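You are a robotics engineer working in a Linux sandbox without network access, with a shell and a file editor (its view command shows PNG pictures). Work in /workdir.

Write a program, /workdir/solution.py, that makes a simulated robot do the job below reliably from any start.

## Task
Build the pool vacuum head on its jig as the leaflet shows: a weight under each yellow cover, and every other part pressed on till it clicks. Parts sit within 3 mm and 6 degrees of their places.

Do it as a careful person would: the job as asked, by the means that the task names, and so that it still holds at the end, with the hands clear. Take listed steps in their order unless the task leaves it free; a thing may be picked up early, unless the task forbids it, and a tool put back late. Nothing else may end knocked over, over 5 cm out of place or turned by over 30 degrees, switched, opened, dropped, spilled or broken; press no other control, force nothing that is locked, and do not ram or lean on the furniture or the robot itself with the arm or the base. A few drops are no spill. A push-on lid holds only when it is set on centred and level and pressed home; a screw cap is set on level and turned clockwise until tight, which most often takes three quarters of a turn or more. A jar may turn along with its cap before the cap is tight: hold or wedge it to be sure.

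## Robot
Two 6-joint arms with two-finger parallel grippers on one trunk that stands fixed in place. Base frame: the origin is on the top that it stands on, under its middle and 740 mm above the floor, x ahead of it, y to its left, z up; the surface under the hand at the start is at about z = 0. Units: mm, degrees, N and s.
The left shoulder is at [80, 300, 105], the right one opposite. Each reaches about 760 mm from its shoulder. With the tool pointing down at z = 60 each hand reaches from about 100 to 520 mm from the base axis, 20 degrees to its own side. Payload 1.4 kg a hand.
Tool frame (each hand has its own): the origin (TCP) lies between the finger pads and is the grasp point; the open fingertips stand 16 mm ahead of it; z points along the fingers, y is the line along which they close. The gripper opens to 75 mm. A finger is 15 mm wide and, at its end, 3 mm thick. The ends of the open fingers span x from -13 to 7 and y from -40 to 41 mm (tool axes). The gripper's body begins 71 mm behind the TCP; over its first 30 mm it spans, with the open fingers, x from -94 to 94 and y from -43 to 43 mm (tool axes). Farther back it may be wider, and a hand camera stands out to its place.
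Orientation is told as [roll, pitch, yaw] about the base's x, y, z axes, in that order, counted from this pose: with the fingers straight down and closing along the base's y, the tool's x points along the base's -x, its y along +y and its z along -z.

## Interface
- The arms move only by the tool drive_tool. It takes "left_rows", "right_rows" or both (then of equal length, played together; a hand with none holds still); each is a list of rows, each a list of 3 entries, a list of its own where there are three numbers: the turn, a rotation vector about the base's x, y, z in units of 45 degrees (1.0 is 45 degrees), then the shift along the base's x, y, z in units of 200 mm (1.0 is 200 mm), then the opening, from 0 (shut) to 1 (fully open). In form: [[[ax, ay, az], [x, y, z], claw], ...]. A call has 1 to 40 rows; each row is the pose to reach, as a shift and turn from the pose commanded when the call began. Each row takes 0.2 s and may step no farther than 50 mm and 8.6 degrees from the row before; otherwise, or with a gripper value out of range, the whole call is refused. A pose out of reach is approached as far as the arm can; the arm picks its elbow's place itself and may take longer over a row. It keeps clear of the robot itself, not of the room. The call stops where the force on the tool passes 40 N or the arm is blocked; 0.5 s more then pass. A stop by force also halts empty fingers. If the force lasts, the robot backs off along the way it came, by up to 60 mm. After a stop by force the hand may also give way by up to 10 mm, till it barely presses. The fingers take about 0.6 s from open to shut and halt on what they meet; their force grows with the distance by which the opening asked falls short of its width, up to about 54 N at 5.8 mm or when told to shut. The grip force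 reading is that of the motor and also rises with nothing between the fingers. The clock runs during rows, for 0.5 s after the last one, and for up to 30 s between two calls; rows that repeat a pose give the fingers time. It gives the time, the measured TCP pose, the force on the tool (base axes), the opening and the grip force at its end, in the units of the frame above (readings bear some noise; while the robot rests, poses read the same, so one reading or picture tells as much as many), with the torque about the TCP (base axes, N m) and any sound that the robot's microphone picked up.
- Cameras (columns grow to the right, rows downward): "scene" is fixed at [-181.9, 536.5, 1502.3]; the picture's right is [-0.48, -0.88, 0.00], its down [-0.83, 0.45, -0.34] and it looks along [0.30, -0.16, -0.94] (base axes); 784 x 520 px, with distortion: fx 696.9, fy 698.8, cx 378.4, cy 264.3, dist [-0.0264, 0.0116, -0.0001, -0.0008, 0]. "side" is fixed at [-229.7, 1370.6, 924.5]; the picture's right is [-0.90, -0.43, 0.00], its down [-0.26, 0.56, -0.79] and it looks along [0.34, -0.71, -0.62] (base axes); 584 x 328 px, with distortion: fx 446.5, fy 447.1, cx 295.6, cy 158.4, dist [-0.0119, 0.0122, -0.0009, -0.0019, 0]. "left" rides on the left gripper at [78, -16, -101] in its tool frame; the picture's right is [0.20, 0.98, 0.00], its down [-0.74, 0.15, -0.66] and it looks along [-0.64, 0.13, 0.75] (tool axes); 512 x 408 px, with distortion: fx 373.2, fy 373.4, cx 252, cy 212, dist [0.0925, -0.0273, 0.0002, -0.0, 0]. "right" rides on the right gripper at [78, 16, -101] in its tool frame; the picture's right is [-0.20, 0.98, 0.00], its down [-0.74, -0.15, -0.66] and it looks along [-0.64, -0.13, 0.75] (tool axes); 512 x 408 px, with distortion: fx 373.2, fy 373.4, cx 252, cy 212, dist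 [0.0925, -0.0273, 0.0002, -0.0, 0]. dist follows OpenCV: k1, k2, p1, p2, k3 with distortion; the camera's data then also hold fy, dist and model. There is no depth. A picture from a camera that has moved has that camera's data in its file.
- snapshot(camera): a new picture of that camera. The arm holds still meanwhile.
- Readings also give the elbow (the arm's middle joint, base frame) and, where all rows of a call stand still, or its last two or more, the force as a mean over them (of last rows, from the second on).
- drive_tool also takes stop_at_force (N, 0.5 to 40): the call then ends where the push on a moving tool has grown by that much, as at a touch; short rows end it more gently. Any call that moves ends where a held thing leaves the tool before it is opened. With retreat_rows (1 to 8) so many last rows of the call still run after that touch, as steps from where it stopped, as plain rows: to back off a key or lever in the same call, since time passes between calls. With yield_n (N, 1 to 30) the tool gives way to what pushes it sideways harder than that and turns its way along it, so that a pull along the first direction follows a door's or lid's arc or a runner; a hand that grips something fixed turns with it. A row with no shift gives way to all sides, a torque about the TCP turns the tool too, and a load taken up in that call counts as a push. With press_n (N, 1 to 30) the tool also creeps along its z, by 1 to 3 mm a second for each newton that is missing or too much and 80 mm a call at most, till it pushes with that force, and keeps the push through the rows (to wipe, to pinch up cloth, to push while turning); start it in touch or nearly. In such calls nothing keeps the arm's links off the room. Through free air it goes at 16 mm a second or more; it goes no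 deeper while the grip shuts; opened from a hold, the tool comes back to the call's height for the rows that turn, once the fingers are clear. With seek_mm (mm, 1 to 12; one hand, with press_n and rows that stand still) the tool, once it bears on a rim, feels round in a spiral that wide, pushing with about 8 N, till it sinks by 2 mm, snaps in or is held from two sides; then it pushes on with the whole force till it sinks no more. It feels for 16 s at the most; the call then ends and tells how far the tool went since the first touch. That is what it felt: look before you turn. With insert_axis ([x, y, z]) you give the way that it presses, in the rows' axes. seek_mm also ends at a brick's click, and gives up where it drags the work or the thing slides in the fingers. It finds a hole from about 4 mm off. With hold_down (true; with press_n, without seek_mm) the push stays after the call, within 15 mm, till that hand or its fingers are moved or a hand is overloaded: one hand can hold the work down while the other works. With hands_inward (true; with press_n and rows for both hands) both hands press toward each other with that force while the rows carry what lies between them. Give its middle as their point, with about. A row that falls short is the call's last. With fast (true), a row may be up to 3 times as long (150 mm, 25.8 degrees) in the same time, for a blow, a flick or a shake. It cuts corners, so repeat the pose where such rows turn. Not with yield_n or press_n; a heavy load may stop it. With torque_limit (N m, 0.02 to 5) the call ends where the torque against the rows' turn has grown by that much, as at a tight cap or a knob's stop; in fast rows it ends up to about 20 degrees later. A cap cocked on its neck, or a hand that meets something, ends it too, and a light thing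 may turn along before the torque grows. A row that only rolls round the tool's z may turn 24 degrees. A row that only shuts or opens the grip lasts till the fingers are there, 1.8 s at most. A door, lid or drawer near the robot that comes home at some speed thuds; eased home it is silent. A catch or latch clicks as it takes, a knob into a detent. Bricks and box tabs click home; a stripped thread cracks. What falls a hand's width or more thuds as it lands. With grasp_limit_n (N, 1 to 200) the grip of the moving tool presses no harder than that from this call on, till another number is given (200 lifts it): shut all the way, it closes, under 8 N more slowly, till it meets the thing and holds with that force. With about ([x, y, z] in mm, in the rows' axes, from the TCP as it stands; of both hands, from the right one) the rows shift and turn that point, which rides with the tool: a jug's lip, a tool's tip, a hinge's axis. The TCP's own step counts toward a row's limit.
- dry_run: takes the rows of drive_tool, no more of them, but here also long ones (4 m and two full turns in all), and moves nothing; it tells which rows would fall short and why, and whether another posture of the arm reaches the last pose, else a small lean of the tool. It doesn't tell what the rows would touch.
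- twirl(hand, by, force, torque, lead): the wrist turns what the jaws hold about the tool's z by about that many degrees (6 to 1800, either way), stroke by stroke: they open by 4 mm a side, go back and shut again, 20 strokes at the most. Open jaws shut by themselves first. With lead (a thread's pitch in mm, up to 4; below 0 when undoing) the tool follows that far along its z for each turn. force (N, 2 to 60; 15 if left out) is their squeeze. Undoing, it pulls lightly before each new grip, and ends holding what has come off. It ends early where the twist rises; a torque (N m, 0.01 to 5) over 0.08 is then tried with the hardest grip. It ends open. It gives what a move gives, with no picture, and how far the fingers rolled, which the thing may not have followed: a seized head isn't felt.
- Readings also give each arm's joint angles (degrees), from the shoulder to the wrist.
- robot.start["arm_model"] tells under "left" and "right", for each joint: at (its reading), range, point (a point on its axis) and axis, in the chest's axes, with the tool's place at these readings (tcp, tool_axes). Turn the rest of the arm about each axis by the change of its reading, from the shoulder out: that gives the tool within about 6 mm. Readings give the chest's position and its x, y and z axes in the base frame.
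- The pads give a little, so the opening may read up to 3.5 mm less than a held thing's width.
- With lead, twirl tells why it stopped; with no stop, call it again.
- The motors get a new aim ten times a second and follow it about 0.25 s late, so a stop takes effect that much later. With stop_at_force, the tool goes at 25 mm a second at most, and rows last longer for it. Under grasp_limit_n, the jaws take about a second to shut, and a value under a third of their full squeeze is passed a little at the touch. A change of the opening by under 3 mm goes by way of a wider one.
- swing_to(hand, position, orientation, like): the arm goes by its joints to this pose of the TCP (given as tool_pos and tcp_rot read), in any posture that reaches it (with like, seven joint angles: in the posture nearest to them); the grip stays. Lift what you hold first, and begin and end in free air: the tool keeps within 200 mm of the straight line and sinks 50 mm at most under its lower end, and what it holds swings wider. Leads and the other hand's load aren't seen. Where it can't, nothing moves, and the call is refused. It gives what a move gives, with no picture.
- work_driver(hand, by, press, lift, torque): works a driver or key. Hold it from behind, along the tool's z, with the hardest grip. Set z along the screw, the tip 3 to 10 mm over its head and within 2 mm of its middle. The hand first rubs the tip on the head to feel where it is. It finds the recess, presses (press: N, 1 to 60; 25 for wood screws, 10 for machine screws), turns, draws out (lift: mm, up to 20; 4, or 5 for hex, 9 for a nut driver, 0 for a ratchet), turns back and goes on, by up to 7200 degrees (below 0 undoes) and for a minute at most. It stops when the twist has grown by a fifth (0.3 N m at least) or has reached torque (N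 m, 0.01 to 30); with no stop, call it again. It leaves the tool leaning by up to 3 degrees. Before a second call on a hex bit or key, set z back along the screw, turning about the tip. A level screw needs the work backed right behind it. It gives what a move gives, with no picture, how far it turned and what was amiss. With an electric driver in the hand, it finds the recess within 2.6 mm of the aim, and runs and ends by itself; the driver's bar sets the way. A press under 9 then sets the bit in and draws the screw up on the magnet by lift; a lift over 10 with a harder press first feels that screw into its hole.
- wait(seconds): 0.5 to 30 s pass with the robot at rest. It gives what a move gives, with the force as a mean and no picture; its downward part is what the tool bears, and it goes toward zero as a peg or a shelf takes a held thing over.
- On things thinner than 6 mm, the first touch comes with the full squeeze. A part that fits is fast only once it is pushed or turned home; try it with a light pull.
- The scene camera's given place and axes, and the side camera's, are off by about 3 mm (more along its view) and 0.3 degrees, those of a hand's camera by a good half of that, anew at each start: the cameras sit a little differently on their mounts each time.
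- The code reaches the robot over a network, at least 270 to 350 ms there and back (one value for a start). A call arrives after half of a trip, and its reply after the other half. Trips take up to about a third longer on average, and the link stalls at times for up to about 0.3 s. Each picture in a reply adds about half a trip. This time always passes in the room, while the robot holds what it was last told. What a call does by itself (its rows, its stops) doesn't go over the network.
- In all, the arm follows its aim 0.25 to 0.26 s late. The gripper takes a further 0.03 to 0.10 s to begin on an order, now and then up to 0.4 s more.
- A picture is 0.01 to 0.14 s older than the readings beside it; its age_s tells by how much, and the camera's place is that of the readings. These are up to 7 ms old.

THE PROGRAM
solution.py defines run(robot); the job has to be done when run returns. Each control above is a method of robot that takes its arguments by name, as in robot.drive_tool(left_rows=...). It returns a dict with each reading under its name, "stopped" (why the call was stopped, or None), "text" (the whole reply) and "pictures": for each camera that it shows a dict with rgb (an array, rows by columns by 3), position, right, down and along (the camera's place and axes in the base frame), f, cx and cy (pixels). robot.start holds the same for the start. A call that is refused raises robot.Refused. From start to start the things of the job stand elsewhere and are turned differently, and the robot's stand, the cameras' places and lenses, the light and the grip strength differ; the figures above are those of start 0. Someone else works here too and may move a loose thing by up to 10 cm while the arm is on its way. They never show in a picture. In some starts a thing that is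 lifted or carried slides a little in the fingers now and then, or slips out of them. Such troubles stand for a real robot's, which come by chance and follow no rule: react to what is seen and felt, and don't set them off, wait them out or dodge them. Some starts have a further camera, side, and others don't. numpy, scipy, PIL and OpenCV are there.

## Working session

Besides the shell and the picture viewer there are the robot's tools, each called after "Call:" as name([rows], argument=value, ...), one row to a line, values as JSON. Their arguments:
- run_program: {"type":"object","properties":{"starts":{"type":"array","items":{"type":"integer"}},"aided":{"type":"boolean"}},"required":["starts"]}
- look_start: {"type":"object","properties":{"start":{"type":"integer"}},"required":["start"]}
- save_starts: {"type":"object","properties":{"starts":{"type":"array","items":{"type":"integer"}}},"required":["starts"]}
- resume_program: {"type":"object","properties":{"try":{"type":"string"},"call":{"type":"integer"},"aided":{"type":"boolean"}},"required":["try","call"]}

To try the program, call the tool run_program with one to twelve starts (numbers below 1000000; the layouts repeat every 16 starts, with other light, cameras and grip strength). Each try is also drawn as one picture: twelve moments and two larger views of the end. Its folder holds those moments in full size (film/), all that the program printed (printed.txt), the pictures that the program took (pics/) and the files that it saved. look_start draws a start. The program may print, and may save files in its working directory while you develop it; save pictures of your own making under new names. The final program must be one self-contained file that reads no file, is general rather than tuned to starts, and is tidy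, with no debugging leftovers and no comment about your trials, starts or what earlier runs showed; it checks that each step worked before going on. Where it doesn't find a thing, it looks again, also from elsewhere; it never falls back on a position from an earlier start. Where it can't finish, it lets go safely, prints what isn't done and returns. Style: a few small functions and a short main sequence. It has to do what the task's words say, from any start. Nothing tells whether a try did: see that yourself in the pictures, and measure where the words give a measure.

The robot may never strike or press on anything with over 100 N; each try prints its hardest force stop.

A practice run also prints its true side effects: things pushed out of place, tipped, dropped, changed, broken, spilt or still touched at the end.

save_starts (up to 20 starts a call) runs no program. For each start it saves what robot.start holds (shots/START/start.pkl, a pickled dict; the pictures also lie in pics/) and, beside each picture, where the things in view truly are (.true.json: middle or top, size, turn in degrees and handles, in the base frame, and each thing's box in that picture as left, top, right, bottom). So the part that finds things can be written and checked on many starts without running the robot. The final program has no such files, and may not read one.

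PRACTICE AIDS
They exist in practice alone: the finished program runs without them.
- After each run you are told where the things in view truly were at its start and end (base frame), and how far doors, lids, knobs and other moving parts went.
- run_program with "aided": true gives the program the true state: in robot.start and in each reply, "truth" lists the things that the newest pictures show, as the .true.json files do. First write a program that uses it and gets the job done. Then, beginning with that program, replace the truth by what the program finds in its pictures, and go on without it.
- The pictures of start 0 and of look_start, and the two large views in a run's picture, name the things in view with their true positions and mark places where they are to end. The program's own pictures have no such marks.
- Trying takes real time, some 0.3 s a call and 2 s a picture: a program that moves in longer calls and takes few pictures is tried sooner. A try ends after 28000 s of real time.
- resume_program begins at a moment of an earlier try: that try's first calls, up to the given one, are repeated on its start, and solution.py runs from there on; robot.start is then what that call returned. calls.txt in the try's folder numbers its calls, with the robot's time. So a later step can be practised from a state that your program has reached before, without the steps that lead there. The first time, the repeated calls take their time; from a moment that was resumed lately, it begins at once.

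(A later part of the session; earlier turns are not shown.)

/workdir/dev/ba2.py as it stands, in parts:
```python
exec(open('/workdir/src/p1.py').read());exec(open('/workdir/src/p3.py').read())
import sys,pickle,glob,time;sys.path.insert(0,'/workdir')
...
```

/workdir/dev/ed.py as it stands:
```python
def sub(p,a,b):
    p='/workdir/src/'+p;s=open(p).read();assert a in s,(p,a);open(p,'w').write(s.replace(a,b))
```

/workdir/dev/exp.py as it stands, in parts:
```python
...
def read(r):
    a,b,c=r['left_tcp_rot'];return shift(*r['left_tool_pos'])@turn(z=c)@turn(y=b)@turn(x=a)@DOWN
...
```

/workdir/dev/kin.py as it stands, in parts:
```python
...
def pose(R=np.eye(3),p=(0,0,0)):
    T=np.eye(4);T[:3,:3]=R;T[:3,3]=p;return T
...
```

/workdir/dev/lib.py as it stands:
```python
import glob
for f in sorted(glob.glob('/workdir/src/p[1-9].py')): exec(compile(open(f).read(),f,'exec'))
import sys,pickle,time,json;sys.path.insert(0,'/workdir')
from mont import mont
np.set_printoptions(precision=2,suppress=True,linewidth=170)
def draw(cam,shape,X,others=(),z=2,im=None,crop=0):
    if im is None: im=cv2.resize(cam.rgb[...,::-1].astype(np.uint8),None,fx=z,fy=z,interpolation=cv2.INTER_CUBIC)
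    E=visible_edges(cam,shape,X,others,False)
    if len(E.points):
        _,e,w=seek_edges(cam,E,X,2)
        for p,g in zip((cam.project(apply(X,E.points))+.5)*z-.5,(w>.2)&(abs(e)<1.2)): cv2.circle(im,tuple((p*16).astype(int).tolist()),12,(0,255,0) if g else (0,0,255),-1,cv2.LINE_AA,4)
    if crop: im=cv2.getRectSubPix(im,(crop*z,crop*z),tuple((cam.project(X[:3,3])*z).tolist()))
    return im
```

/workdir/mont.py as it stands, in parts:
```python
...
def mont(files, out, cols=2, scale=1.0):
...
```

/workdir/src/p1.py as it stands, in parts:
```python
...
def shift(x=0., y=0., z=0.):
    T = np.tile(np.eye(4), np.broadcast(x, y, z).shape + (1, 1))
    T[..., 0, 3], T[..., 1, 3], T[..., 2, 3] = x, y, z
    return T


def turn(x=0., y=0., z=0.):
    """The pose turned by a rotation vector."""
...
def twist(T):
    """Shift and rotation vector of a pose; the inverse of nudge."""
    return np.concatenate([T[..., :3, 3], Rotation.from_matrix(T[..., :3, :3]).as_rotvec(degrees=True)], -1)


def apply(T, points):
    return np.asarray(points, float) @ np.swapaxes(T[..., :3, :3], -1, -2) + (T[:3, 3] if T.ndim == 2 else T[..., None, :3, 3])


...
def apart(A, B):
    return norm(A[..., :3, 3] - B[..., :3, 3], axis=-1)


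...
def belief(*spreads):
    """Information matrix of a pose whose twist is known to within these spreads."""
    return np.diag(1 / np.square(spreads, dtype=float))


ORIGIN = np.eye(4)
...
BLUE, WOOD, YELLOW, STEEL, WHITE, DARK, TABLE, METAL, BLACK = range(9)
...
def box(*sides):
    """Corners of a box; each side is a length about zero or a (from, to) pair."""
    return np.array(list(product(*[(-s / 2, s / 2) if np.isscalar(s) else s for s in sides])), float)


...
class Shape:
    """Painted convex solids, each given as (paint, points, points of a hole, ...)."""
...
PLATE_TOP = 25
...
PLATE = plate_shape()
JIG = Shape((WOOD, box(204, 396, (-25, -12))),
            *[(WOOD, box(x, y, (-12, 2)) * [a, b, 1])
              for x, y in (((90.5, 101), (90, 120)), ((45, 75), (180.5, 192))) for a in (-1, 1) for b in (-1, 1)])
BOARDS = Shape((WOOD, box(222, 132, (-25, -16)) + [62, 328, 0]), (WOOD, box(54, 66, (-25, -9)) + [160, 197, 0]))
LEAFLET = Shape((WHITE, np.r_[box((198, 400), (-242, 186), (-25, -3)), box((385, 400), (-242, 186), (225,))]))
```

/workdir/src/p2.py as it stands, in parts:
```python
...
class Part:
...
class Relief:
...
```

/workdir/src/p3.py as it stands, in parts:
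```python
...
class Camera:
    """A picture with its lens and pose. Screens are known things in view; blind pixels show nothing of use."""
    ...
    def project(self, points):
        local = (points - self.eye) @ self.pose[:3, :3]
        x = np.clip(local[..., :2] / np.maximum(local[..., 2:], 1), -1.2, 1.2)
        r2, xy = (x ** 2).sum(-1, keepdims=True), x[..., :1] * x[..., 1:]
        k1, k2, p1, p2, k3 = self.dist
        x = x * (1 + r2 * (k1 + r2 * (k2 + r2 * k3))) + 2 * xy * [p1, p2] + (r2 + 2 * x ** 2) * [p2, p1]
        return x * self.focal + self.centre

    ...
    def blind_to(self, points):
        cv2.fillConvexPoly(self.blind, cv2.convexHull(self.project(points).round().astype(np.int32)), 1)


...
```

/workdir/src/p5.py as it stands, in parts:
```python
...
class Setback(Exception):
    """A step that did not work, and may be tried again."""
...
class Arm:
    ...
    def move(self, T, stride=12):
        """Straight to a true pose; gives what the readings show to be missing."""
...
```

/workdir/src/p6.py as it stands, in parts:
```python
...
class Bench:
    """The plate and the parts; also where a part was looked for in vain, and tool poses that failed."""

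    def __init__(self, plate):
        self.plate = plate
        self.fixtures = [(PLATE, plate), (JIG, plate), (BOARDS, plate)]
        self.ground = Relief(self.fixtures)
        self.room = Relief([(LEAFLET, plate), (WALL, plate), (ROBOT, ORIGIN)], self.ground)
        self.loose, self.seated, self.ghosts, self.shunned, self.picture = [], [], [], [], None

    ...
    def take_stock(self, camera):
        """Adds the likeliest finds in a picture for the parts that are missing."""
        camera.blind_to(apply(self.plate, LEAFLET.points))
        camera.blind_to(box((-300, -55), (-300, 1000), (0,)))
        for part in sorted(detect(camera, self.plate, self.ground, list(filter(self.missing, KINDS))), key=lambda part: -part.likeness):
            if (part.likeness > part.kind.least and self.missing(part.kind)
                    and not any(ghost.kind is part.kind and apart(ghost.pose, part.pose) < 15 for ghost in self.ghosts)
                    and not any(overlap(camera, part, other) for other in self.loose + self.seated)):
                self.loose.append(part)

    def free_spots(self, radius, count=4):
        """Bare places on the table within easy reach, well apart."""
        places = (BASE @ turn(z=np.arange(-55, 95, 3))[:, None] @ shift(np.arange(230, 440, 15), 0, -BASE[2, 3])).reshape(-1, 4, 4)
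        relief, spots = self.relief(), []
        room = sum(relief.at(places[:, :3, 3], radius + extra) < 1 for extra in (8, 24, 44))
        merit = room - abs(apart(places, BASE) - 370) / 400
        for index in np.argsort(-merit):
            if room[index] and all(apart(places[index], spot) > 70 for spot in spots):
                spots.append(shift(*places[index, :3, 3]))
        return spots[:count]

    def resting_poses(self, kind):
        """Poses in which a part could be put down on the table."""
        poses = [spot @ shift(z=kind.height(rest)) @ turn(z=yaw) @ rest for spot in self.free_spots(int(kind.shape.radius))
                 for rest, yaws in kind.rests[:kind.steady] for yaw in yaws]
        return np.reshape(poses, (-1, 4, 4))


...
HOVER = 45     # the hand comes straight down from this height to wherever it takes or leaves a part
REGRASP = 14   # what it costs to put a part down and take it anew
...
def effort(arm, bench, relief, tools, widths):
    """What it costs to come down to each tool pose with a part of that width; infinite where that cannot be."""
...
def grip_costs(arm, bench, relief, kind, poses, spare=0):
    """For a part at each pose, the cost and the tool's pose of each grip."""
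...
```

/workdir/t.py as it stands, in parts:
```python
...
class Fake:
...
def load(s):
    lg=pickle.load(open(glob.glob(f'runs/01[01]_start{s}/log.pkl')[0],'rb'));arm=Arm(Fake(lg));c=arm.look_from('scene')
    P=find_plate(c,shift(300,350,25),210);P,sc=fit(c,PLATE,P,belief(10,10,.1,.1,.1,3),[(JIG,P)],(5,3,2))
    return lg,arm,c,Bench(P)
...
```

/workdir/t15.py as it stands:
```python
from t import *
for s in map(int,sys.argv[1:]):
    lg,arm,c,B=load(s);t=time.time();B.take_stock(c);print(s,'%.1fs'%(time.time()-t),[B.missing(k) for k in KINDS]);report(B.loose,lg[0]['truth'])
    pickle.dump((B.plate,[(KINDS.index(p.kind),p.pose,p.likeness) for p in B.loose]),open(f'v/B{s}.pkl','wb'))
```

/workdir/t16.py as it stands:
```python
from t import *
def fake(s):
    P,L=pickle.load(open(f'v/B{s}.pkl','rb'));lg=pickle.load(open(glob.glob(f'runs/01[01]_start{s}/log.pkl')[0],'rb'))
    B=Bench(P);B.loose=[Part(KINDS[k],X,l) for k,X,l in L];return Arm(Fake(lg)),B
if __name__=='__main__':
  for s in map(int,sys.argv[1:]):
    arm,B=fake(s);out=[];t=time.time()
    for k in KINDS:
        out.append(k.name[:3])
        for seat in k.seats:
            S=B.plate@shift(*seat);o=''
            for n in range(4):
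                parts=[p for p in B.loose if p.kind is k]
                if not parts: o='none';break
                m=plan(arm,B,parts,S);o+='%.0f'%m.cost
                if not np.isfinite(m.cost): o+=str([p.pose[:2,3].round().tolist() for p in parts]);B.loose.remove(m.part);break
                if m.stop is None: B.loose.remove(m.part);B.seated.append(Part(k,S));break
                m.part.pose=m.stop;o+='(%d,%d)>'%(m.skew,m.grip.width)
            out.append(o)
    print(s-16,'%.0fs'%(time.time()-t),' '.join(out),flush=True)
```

View /workdir/v/a.png

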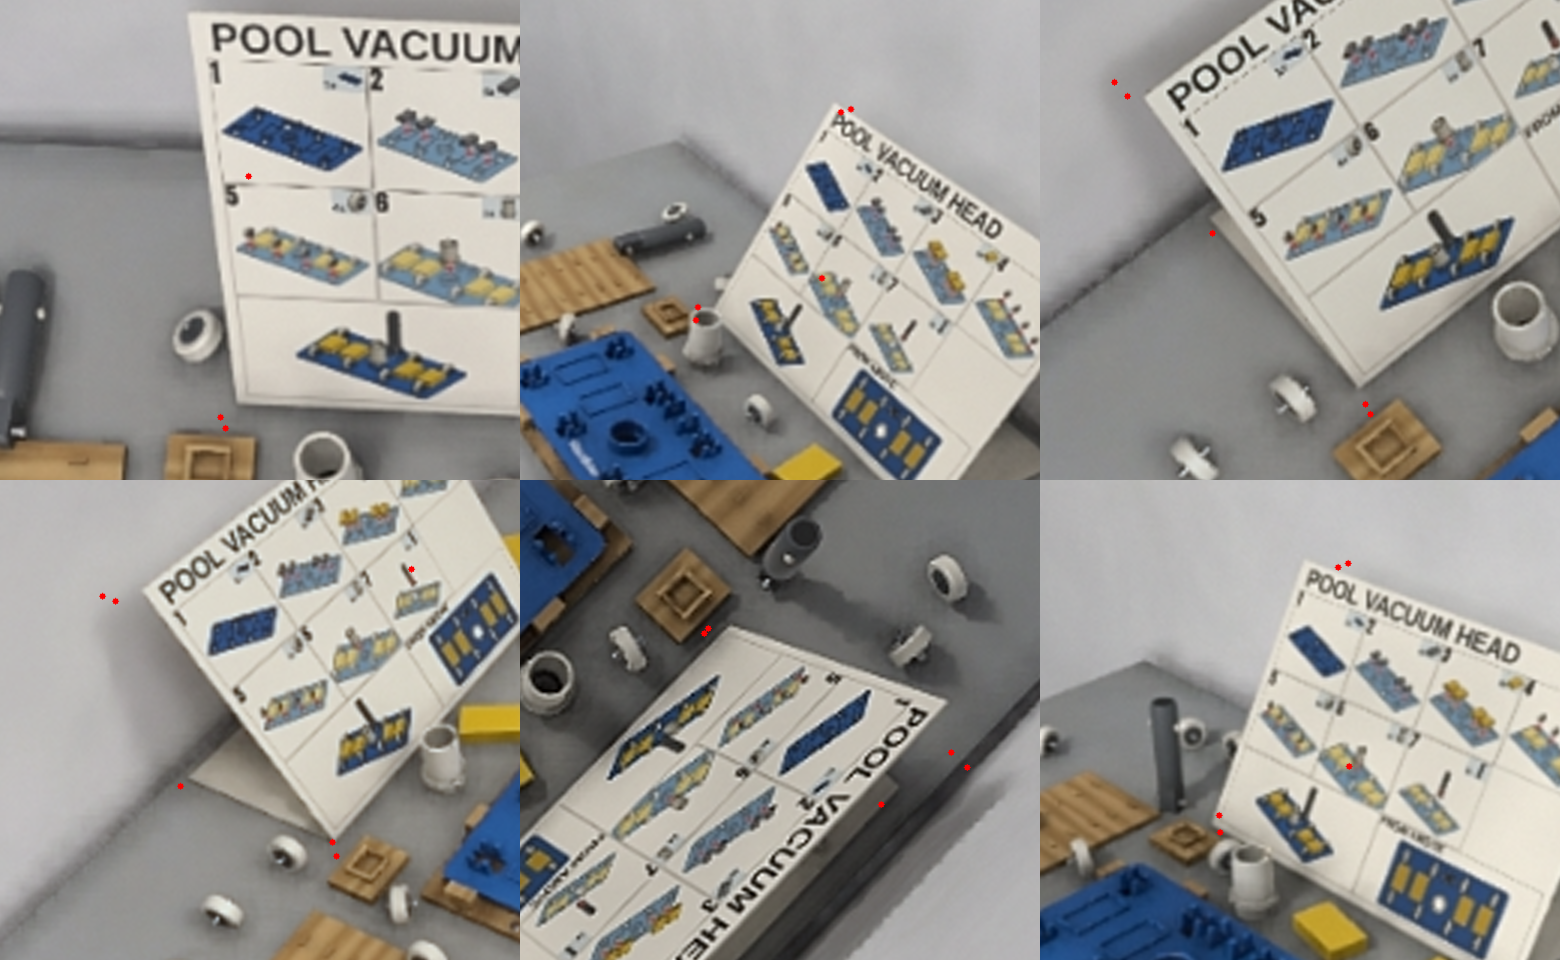

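```bash
cd /workdir; cat > t18.py <<'E'
from t import *
def board(W=420,H=297,a=55): return Shape((WHITE,apply(turn(y=-a),box((0,H),W,(0,2)))))
S=board();RACK=Shape((WOOD,box(222,132,(0,9))));NEST=Shape((WOOD,box(54,66,(0,8))),(WOOD,box(32,36,(8,16))))
ims=[]
for s in range(16,32):
    lg=pickle.load(open(glob.glob(f'runs/01[01]_start{s}/log.pkl')[0],'rb'));P=pickle.load(open(f'v/B{s}.pkl','rb'))[0]
    c=Camera(lg[0]['pic']);o=[];im=None
    for sh,at,pr,R in ((S,(208,-28,-25),belief(20,20,.1,.1,3,4),(14,10,6,4,3,2)),(RACK,(62,328,-25),belief(10,10,.1,.1,.1,3),(8,5,3,2)),(NEST,(160,197,-25),belief(10,10,.1,.1,.1,3),(6,4,3,2))):
        X,sc=max((fit(c,sh,P@shift(*at)@shift(0,dy),pr,[(JIG,P)],R) for dy in ((-15,0,15) if sh is S else (0,))),key=lambda r:r[1]);v=twist(inv(P)@X);o+=[v[[0,1,4,5]].round(1),round(sc,2)];im=draw(c,sh,X,im=im,z=1)
    print(s,twist(P)[[0,1,5]].round(1),*o);ims.append(cv2.getRectSubPix(im,(390,340),tuple(c.project(apply(P,[220,70,50])).tolist())))
mont(ims[:12],'v/a.png',4,1)
E
python3 t18.py
```

```text
16 [267.7 352.4   0.2] [221.3 -30.9  -3.2   0. ] 0.89 [ 70.7 326.9   0.    0.2] 0.97 [165.5 196.7   0.    0.3] 0.77
17 [319.4 352.8   0. ] [210.4  -4.1  -4.3   0.6] 0.99 [ 68.6 325.3  -0.   -0.1] 0.93 [162.3 196.7  -0.    0.3] 0.89
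18 [262.4 359.2  -0.1] [220.6 -29.9  -3.7  -0.1] 1.0 [ 70.5 325.6   0.    0.2] 0.86 [163.5 195.7   0.    0.5] 0.88
19 [261.4 349.7   0.1] [218.9 -29.9  -4.1   0.1] 1.0 [ 71.3 323.2   0.   -0.1] 0.79 [162.8 195.    0.    0.4] 0.75
20 [267.6 357.8  -0. ] [220.7 -31.1  -3.6  -0.2] 0.98 [ 70.7 325.4   0.    0. ] 0.98 [164.6 194.5   0.   -0.3] 0.71
21 [319.  339.7  -0.1] [222.3 -29.6  -5.9  -0. ] 0.9 [ 69.  326.8   0.    0. ] 0.98 [164.3 195.5   0.    0.4] 0.88
22 [311.2 398.8  -0.2] [220.1 -30.6  -3.3   0. ] 0.98 [ 71.2 326.    0.   -0.1] 0.83 [165.6 196.4  -0.    0.6] 0.78
23 [268.  349.2  -0. ] [213.5 -39.   -4.1  -1.5] 1.0 [ 70.1 325.    0.    0. ] 0.97 [163.9 194.8   0.    0.5] 0.8
24 [256.5 351.8   0. ] [218.4 -30.6  -3.8  -0.2] 1.0 [ 70.5 324.5   0.   -0.1] 0.92 [164.5 194.6   0.    0.3] 0.8
25 [259.2 351.1  -0.1] [220.9 -30.2  -3.3   0. ] 1.0 [ 71.5 326.3   0.   -0. ] 0.89 [163.5 196.2   0.    0.7] 0.85
26 [269.  350.2  -0.1] [219.2 -30.1  -4.3  -0. ] 1.0 [ 70.4 325.1   0.    0.1] 0.94 [172.3 213.4   0.   -0.4] 0.82
27 [267.3 353.7  -0. ] [220.8 -30.2  -3.6  -0.2] 1.0 [ 70.4 325.7   0.    0.1] 0.95 [164.1 190.7   0.   -5.7] 0.74
28 [263.4 349.7   0.3] [219.8 -29.9  -3.9   0. ] 1.0 [ 70.  324.5   0.    0. ] 0.8 [163.5 194.9   0.    0.4] 0.69
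29 [266.9 349.8   0.5] [220.9 -30.5  -2.9   0.1] 0.83 [ 77.4 334.6   0.    2.1] 0.89 [163.5 197.1   0.    0.1] 0.87
30 [268.8 355.1  -0.4] [218.8 -30.5  -4.2  -0.1] 1.0 [ 70.9 324.9   0.    0. ] 0.86 [164.  195.1   0.    0.3] 0.82
31 [320.3 354.3   0.1] [221.4 -28.9  -3.4  -0. ] 0.86 [ 70.5 326.8   0.    0.2] 0.93 [164.  196.9   0.    0.4] 0.76
```

View /workdir/v/a.png

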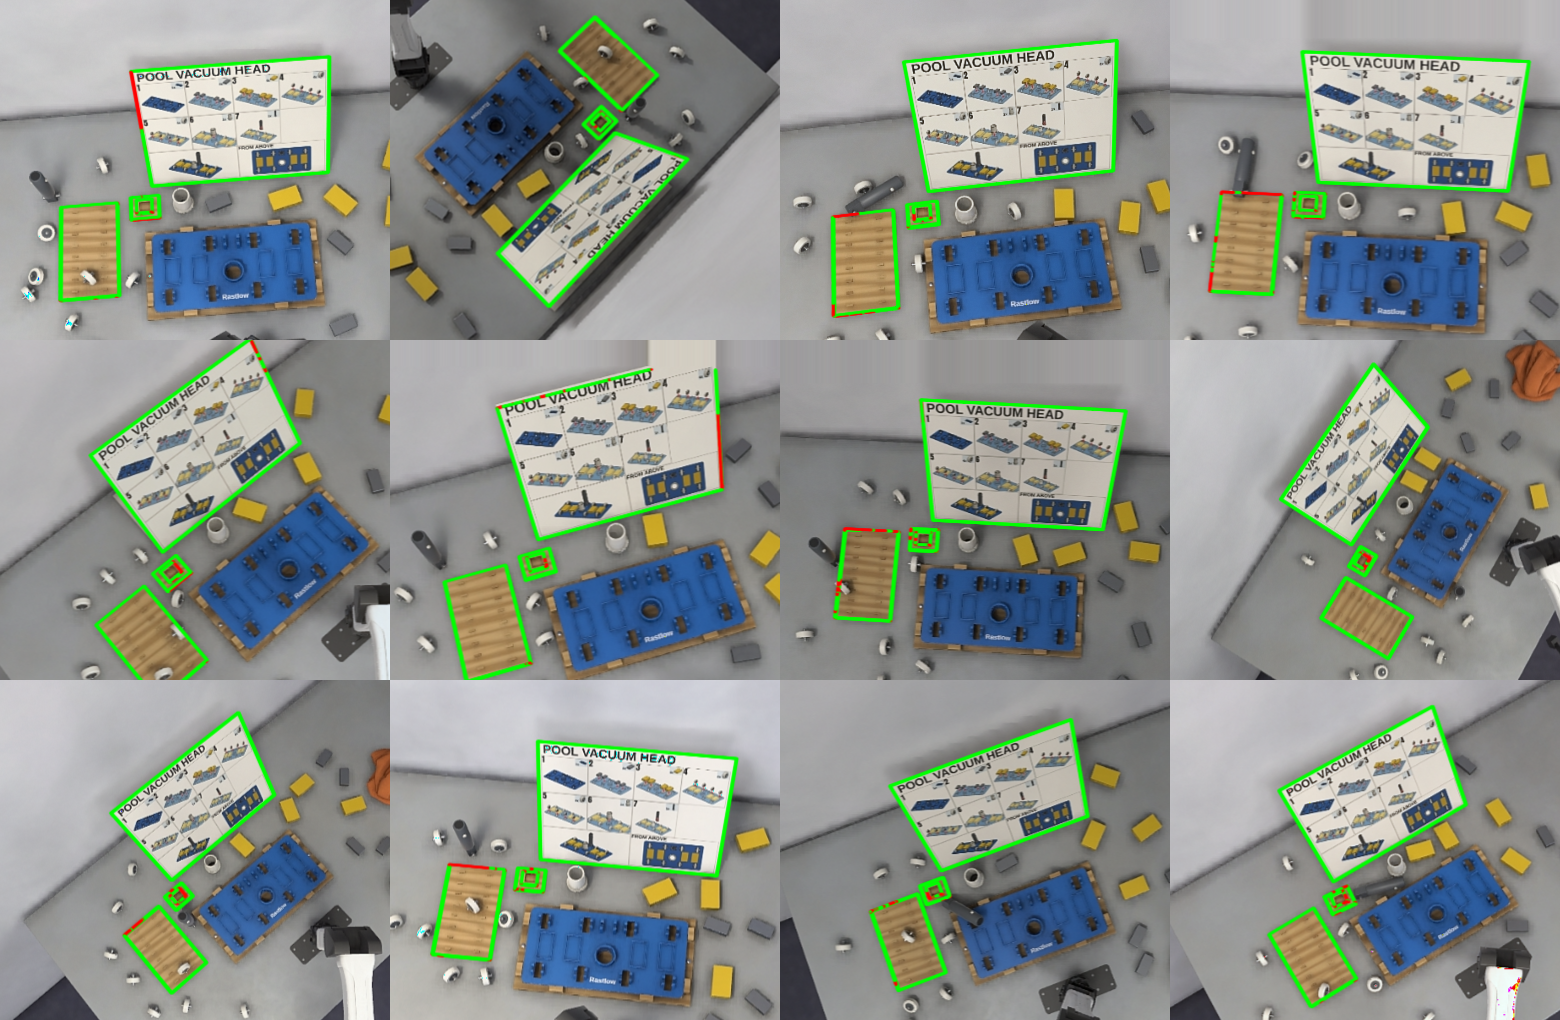

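```bash
cd /workdir; python3 - <<'E'
exec(open('/workdir/dev/ed.py').read())
s=open('/workdir/src/p1.py').read();a=s.index('BOARDS = ')
s=s[:a]+'''RACK = Shape((WOOD, box(222, 132, (0, 9))))
NEST = Shape((WOOD, box(54, 66, (0, 8))), (WOOD, box(32, 36, (8, 18))))
LEAFLET = Shape((WHITE, apply(turn(y=-59), box((0, 297), 420, (0, 2)))))
BESIDE_JIG = (RACK, (70, 326)), (NEST, (164, 196)), (LEAFLET, (220, -30))
'''
open('/workdir/src/p1.py','w').write(s)
sub('p6.py','''    def __init__(self, plate):
        self.plate = plate
        self.fixtures = [(PLATE, plate), (JIG, plate), (BOARDS, plate)]
        self.ground = Relief(self.fixtures)
        self.room = Relief([(LEAFLET, plate), (WALL, plate), (ROBOT, ORIGIN)], self.ground)
''','''    def __init__(self, camera, plate):
        self.plate = plate
        *boards, self.leaflet = [(shape, find_flat(camera, shape, plate @ shift(*usual, -PLATE_TOP))) for shape, usual in BESIDE_JIG]
        self.fixtures = [(PLATE, plate), (JIG, plate), *boards]
        self.ground = Relief(self.fixtures)
        self.room = Relief([self.leaflet, (WALL, plate), (ROBOT, ORIGIN)], self.ground)
''')
sub('p6.py',"camera.blind_to(apply(self.plate, LEAFLET.points))","camera.blind_to(apply(self.leaflet[1], np.r_[LEAFLET.points, box((0, 180), 424, (0,))]))")
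s=open('/workdir/src/p4.py').read()
s+='''

def find_flat(camera, shape, guess):
    """Places something that lies on the table near a guess."""
    fits = [fit(camera, shape, guess @ shift(x, y), belief(20, 20, .1, .1, .1, 4), reaches=(10, 6, 4, 3, 2))
            for x, y in product((0, -18, 18), repeat=2)]
    return max(fits, key=lambda found: found[1] - apart(found[0], guess) / 500)[0]
'''
open('/workdir/src/p4.py','w').write(s)
E
sed -i 's/Bench(P)/Bench(c,P)/' t.py; sed -i "s/B=Bench(P)/B=Bench(Camera(lg[0]['pic']),P)/" t16.py
(python3 t15.py 16 17 18 19 20 21 22 23 > a.txt & python3 t15.py 24 25 26 27 28 29 30 31 > b.txt; wait); cat a.txt b.txt | paste - - - - - - | sed 's/\t */ /g' | sed 's/0\././g' | sed 's/weig.*whee//' | cut -c1-150 | awk '{print $1,$3,$4,$5,$6,$7,$14,$15,$(NF-3),$(NF-2),$(NF-1)}'
(python3 t16.py 16 17 18 19 20 21 22 23 > a.txt & python3 t16.py 24 25 26 27 28 29 30 31 > b.txt; wait); cat a.txt b.txt
```

```text
16 [0, 0, 0, 0, 0] .63 .57 [.73 473 766
17 [0, 0, 0, 0, 0] .57 .54 [.56 522 618
18 [0, 0, 0, 0, 0] .61 .60 [.59 480 655
19 [0, 0, 0, 0, 0] .64 .59 [.63 498 693
20 [0, 0, 0, 0, 0] .68 .68 [.58 193 782
21 [0, 0, 0, 0, 0] .62 .60 [.74 544 734
22 [0, 0, 0, 0, 0] .54 .54 [.67 413 810
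23 [0, 0, 0, 0, 0] .55 .55 [.43 148 485
24 [0, 0, 0, 0, 0] .60 .59 [.46 338 566
25 [0, 0, 0, 0, 0] .63 .59 [.75 481 696
26 [0, 0, 0, 0, 0] .58 .55 [.46 365 506
27 [0, 0, 0, 0, 0] .67 .65 [.57 402 439
28 [0, 0, 0, 0, 0] .61 .59 [.55 308 773
29 [0, 0, 2, 0, 0] hose [.71 [.75 470 750
30 [0, 0, 0, 0, 0] .55 .53 [.62 406 300
31 [0, 0, 0, 0, 0] .65 .65 [.65 213 712
Still running in the background as job /tmp/bash_jobs.1000/8b03892af53e (pid 3387).bash:  3406 Killed                     python3 t16.py 24 25 26 27 28 29 30 31 > b.txt
```

```bash
cd /workdir; kill -- -$(cat /tmp/bash_jobs.1000/8b03892af53e/pid) 2>/dev/null; pkill -f t16.py; free -m; cat a.txt b.txt | cut -c1-200; cat src/p6.py | sed -n 55,140p
```

```text
               total        used        free      shared  buff/cache   available
Mem:            3987         320        3676          13         206        3666
Swap:              0           0           0
0 106s wei 1 1 2 2 cov 2 3 4 10 whe 2 2 2 4 4 4 23(0,38)>2 50(0,38)>23(0,38)>2 hos 3 han 12
1 66s wei 1 3 7 13 cov 3 5 4 9 whe 2 2 3 4 4 8 inf[[629.0, 715.0], [647.0, 649.0]] inf[[647.0, 649.0]] hos 3 han 8
2 101s wei 1 1 2 13 cov 1 3 3 8 whe 1 2 2 3 3 26(0,38)>3 27(0,38)>2 30(-26,14)>2 hos 3 han 40(0,28)>10
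3 108s wei 1 1 2 6 cov 2 4 5 12 whe 2 2 2 3 3 5 40(0,38)>2 68(13,38)>22(0,38)>2 hos 3 han 41(0,28)>12
4 9s wei 1 1 5 13 cov 2 5 6 18 whe 2 2 3 4 3 4 4 5 hos 3 han 10
5 42s wei 1 3 9 46(-13,56)>2 cov 2 3 3 36 whe 2 2 2 4 4 3 5 21(0,38)>2 hos 4 han 12
6 43s wei 1 2 4 10 cov 2 5 6 12 whe 1 2 3 4 3 4 6 34(-26,14)>2 hos 5 han 10
7 110s wei 1 1 5 19 cov 1 5 4 32 whe 1 2 2 3 2 5 23(0,38)>2 36(0,38)>2 hos 3 han 7
            if room[index] and all(apart(places[index], spot) > 70 for spot in spots):
                spots.append(shift(*places[index, :3, 3]))
        return spots[:count]

    def resting_poses(self, kind):
        """Poses in which a part could be put down on the table."""
        poses = [spot @ shift(z=kind.height(rest)) @ turn(z=yaw) @ rest for spot in self.free_spots(int(kind.shape.radius))
                 for rest, yaws in kind.rests[:kind.steady] for yaw in yaws]
        return np.reshape(poses, (-1, 4, 4))


# ---------------------------------------------------------------- planning

HOVER = 45     # the hand comes straight down from this height to wherever it takes or leaves a part
REGRASP = 14   # what it costs to put a part down and take it anew
TUCKED = inverse(shift(360, 300, 220) @ turn(y=-35) @ DOWN)[1:]
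LOOKOUTS = np.r_[-140, inverse(shift(460, 300, 220) @ turn(y=-35) @ DOWN)[1:]], np.r_[45, TUCKED]


def effort(arm, bench, relief, tools, widths):
    """What it costs to come down to each tool pose with a part of that width; infinite where that cannot be."""
    costs, widths = np.full(tools.shape[:-2], np.inf), np.broadcast_to(widths, tools.shape[:-2])
    able = (tools[..., 2, 2] < -.4) & (abs(tools[..., 2, 1]) < .45) & (widths < 72)
    if able.any():
        q = arm.calibration.joints(tools[able])
        fine = (leeway(q) > 3) & (apart(forward(raised(q, HOVER)), shift(z=HOVER) @ forward(q)) < 13)
        able[able.copy()], q = fine, q[fine]
    if able.any():
        T = tools[able]
        tight = [arm.clearance(q, np.minimum(widths[able] + slack, 75), relief, margin) < 0 for slack, margin in ((8, 0), (14, 2), (20, 8))]
        costs[able] = (np.where(tight[0], np.inf, 5 * tight[1] + 1.5 * tight[2]) + abs(q[:, 5]) / 100
                       + 6 * np.exp(-leeway(q) / 10) + 4 * np.exp(-leeway(raised(q, HOVER)) / 4)
                       + 4 * np.arccos(-T[:, 2, 2].clip(-1, 1)) + 10 * abs(T[:, 2, 1])
                       + sum(8 * np.exp(-(apart(T, bad) / 20) ** 2 - (angle(T, bad) / 15) ** 2) for bad in bench.shunned))
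    return costs


def grip_costs(arm, bench, relief, kind, poses, spare=0):
    """For a part at each pose, the cost and the tool's pose of each grip."""
    tools = poses[:, None, None] @ kind.twins[:, None] @ np.array([grip.pose for grip in kind.grips])
    costs = effort(arm, bench, relief, tools, np.add.outer(spare, [[grip.width for grip in kind.grips]]))
    tops = apply(poses, kind.shape.points)[..., 2].max(1)
    costs[(tools @ [0, 0, 16, 1])[..., 2] + HOVER - 10 < tops[:, None, None]] = np.inf
    best = np.arange(len(poses))[:, None], costs.argmin(1), np.arange(len(kind.grips))
    return costs[best] + [grip.cost / 2 for grip in kind.grips], tools[best]


@dataclass
class Move:
    cost: float
    part: Part
    grip: Grip
    tool: np.ndarray
    skew: float       # between the jaws and the part, about the vertical
    stop: np.ndarray  # where the part is put down on the way, or None


def best_pick(arm, bench, part, onward, stops=None, skews=(0,)):
    """The best way to take a part, given what each grip costs from there on."""
    poses = shift(*part.pose[:3, 3]) @ turn(z=skews) @ shift(*-part.pose[:3, 3]) @ part.pose
    costs, tools = grip_costs(arm, bench, bench.relief(part), part.kind, poses, np.abs(skews) / 2)
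    costs += onward + np.abs(skews)[:, None] / 3
    k, g = np.unravel_index(costs.argmin(), costs.shape)
    return Move(costs[k, g], part, part.kind.grips[g], tools[k, g], skews[k], None if stops is None else stops[g])


def plan(arm, bench, parts, seat, aside=False):
    """The best first move on the way of one of the parts to a seat; aside, it is one to the table."""
    kind, relief = parts[0].kind, bench.relief(parts[0] if len(parts) == 1 else None)
    direct = grip_costs(arm, bench, bench.room if aside else relief, kind, seat[None])[0][0]
    direct[[not grip.suits_seat for grip in kind.grips]] = np.inf
    moves = [best_pick(arm, bench, part, direct + (np.inf if aside else 0)) for part in parts]
    if min(move.cost for move in moves) > REGRASP + 4 and len(poses := bench.resting_poses(kind)):
        resting, onward = grip_costs(arm, bench, relief, kind, poses)[0], direct
        for _ in range(3):
            via = resting + REGRASP + (resting + onward).min(1, keepdims=True)
            onward = np.minimum(direct, via.min(0))
        moves += [best_pick(arm, bench, part, via.min(0), poses[via.argmin(0)], (0, -13, 13, -26, 26)) for part in parts]
    return min(moves, key=lambda move: move.cost)


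def raised(q, height):
    """The posture with the hand that much higher, as nearly as the joints allow."""
    return within_limits(inverse(shift(z=height) @ forward(q))) if height else q
```

```bash
cd /workdir; python3 - <<'E'
exec(open('/workdir/dev/ed.py').read())
sub('p6.py','''def grip_costs(arm, bench, relief, kind, poses, spare=0):
    """For a part at each pose, the cost and the tool's pose of each grip."""
    tools = poses[:, None, None] @ kind.twins[:, None] @ np.array([grip.pose for grip in kind.grips])
    costs = effort(arm, bench, relief, tools, np.add.outer(spare, [[grip.width for grip in kind.grips]]))
    tops = apply(poses, kind.shape.points)[..., 2].max(1)
    costs[(tools @ [0, 0, 16, 1])[..., 2] + HOVER - 10 < tops[:, None, None]] = np.inf
    best = np.arange(len(poses))[:, None], costs.argmin(1), np.arange(len(kind.grips))
''','''def grip_costs(arm, bench, relief, kind, X, spare=0, coarse=False):
    """The cost and the tool's pose of each grip on a part at X."""
    twins = kind.twins[::3 if coarse and len(kind.twins) > 4 else 1]
    tools = X @ twins[:, None] @ np.array([grip.pose for grip in kind.grips])
    costs = effort(arm, bench, relief, tools, [grip.width + spare for grip in kind.grips])
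    costs[(tools @ [0, 0, 16, 1])[..., 2] + HOVER - 10 < apply(X, kind.shape.points)[:, 2].max()] = np.inf
    best = costs.argmin(0), np.arange(len(kind.grips))
''')
s=open('/workdir/src/p6.py').read();a=s.index('@dataclass\nclass Move');b=s.index('def raised')
s=s[:a]+'''@dataclass
class Move:
    cost: float
    part: Part
    grip: Grip
    tool: np.ndarray
    skew: float       # between the jaws and the part, about the vertical
    onward: np.ndarray
    stops: np.ndarray

    @property
    def stop(self):
        """Where the part is put down on the way, or None."""
        return None if self.stops is None else self.stops[self.part.kind.grips.index(self.grip)]


def best_pick(arm, bench, part, onward, stops=None):
    """The best way to take a part, given for each grip what it costs from there on and where it stops."""
    moves, relief = [], bench.relief(part)
    for skew in (0,) if stops is None else (0, -13, 13, -26, 26):
        X = shift(*part.pose[:3, 3]) @ turn(z=skew) @ shift(*-part.pose[:3, 3]) @ part.pose
        costs, tools = grip_costs(arm, bench, relief, part.kind, X, abs(skew) / 2)
        g = (costs + onward).argmin()
        moves.append(Move(costs[g] + onward[g] + abs(skew) / 3, part, part.kind.grips[g], tools[g], skew, onward, stops))
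    return min(moves, key=lambda move: move.cost)


def plan(arm, bench, parts, seat, aside=False):
    """The best first move on the way of one of the parts to a seat; aside, it is one to the table."""
    kind, relief = parts[0].kind, bench.relief(parts[0] if len(parts) == 1 else None)
    direct = grip_costs(arm, bench, bench.room if aside else relief, kind, seat)[0]
    direct[[not grip.suits_seat for grip in kind.grips]] = np.inf
    moves = [best_pick(arm, bench, part, direct + (np.inf if aside else 0)) for part in parts]
    if min(move.cost for move in moves) > REGRASP + 4 and len(poses := bench.resting_poses(kind)):
        resting, onward = np.array([grip_costs(arm, bench, relief, kind, X, coarse=True)[0] for X in poses]), direct
        for _ in range(3):
            via = resting + REGRASP + (resting + onward).min(1, keepdims=True)
            onward = np.minimum(direct, via.min(0))
        moves += [best_pick(arm, bench, part, via.min(0), poses[via.argmin(0)]) for part in parts]
    return min(moves, key=lambda move: move.cost)


def next_move(arm, bench, kind, seat):
    """Clears the plate first, and clears away what keeps the hand from the parts or from their seat."""
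    def aside(part):
        return plan(arm, bench, [part], bench.plate @ shift(*part.kind.seats[-1]), aside=True)

    def aloofness(other):
        corners = apply(other.pose, other.kind.shape.points)
        places = np.array([seat, *[part.pose for part in parts]])[:, None, :2, 3]
        return norm(corners[:, :2] - places, axis=2).min() - corners[:, 2].max()

    parts = [part for part in bench.loose if part.kind is kind]
    if not parts:
        raise Setback(f'no {kind.name} found')
    for part in filter(bench.on_plate, bench.loose):
        if (move := plan(arm, bench, [part], seat) if part.kind is kind else aside(part)).cost < np.inf:
            return move
    if (move := plan(arm, bench, parts, seat)).cost < np.inf:
        return move
    for other in sorted((part for part in bench.loose if part.kind is not kind and aloofness(part) < 40), key=aloofness):
        if (move := aside(other)).cost < np.inf:
            return move
    raise Setback(f'no way to take a {kind.name} to its seat')


'''+s[b:]
s=s.replace("def free_spots(self, radius, count=4)","def free_spots(self, radius, count=3)")
open('/workdir/src/p6.py','w').write(s)
E
cat > t16.py <<'E'
from t import *
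def fake(s):
    P,L=pickle.load(open(f'v/B{s}.pkl','rb'));lg=pickle.load(open(glob.glob(f'runs/01[01]_start{s}/log.pkl')[0],'rb'))
    B=Bench(Camera(lg[0]['pic']),P);B.loose=[Part(KINDS[k],X,l) for k,X,l in L];return Arm(Fake(lg)),B
if __name__=='__main__':
  for s in map(int,sys.argv[1:]):
    arm,B=fake(s);out=[];t=time.time()
    for k in KINDS:
        out.append(k.name[:3])
        for seat in k.seats:
            S=B.plate@shift(*seat);o=''
            for n in range(5):
                try: m=next_move(arm,B,k,S)
                except Setback as e: o+='FAIL'+str([p.pose[:2,3].round().tolist() for p in B.loose if p.kind is k]);break
                o+=('' if m.part.kind is k else m.part.kind.name[:3])+'%.0f'%m.cost
                if m.stop is None: B.loose.remove(m.part);B.seated.append(Part(k,S));break
                m.part.pose=m.stop;o+='(%d,%d)>'%(m.skew,m.grip.width)
            out.append(o)
    print(s-16,'%.0fs'%(time.time()-t),' '.join(out),flush=True)
E
(timeout 500 python3 t16.py 16 17 18 19 20 21 22 23 > a.txt & timeout 500 python3 t16.py 24 25 26 27 28 29 30 31 > b.txt; wait); cat a.txt b.txt
```

```text
0 45s wei 1 1 2 2 cov 2 3 4 10 whe 2 2 2 4 4 4 23(0,38)>2 50(0,38)>23(0,38)>2 hos 3 han 12
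1 42s wei 1 3 7 13 cov 3 5 4 9 whe 2 2 3 4 4 8 han28(0,28)>41(13,38)>2 49(-26,38)>2 hos 3 han 5
2 45s wei 1 1 2 13 cov 1 3 3 8 whe 1 2 2 3 3 26(0,38)>3 27(0,38)>2 30(-26,14)>2 hos 3 han 40(0,28)>10
3 38s wei 1 1 2 6 cov 2 4 5 12 whe 2 2 2 3 3 5 40(0,38)>2 68(13,38)>23(0,38)>2 hos 3 han 41(0,28)>12
4 10s wei 1 1 5 13 cov 2 5 6 18 whe 2 2 3 4 3 4 4 5 hos 3 han 10
5 21s wei 1 3 9 46(-13,56)>2 cov 2 3 3 36 whe 2 2 2 4 4 3 5 21(0,38)>2 hos 4 han 12
6 19s wei 1 2 4 10 cov 2 5 6 12 whe 1 2 3 4 3 4 6 34(-26,14)>2 hos 5 han 10
7 37s wei 1 1 5 19 cov 1 5 4 32 whe 1 2 2 3 2 5 23(0,38)>2 36(0,38)>2 hos 3 han 7
8 44s wei 1 1 5 9 cov 2 4 3 6 whe 2 2 3 han25(0,28)>3 4 6 26(0,38)>2 28(0,38)>2 hos 3 han 5
9 60s wei 1 2 3 7 cov 1 3 4 39 whe 2 2 3 6 21(0,38)>2 25(0,38)>3 25(0,38)>2 30(-13,14)>2 hos 3 han 13
10 47s wei han29(0,28)>1 2 2 3 cov 1 5 4 39(-26,42)>3 whe 2 2 3 4 4 23(0,38)>2 26(0,38)>2 26(0,38)>2 hos 3 han 7
11 36s wei 2 2 8 13 cov 1 3 3 5 whe 1 2 3 4 5 5 24(0,38)>2 31(0,38)>2 hos 3 han 33(0,28)>10
12 17s wei 1 2 2 8 cov 2 5 5 9 whe 2 2 2 3 3 5 5 27(0,38)>2 hos 4 han 8
13 8s wei 1 2 2 6 cov 2 3 3 10 whe 2 2 2 3 4 5 FAIL[] FAIL[] hos 3 han 12
14 31s wei 1 2 6 10 cov 1 3 5 36 whe 2 han27(0,28)>2 2 3 3 3 4 5 hos 13 han 5
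15 28s wei 1 2 7 8 cov 1 5 4 19 whe 2 2 3 4 4 5 24(0,38)>2 31(0,38)>2 hos 4 han 6
```

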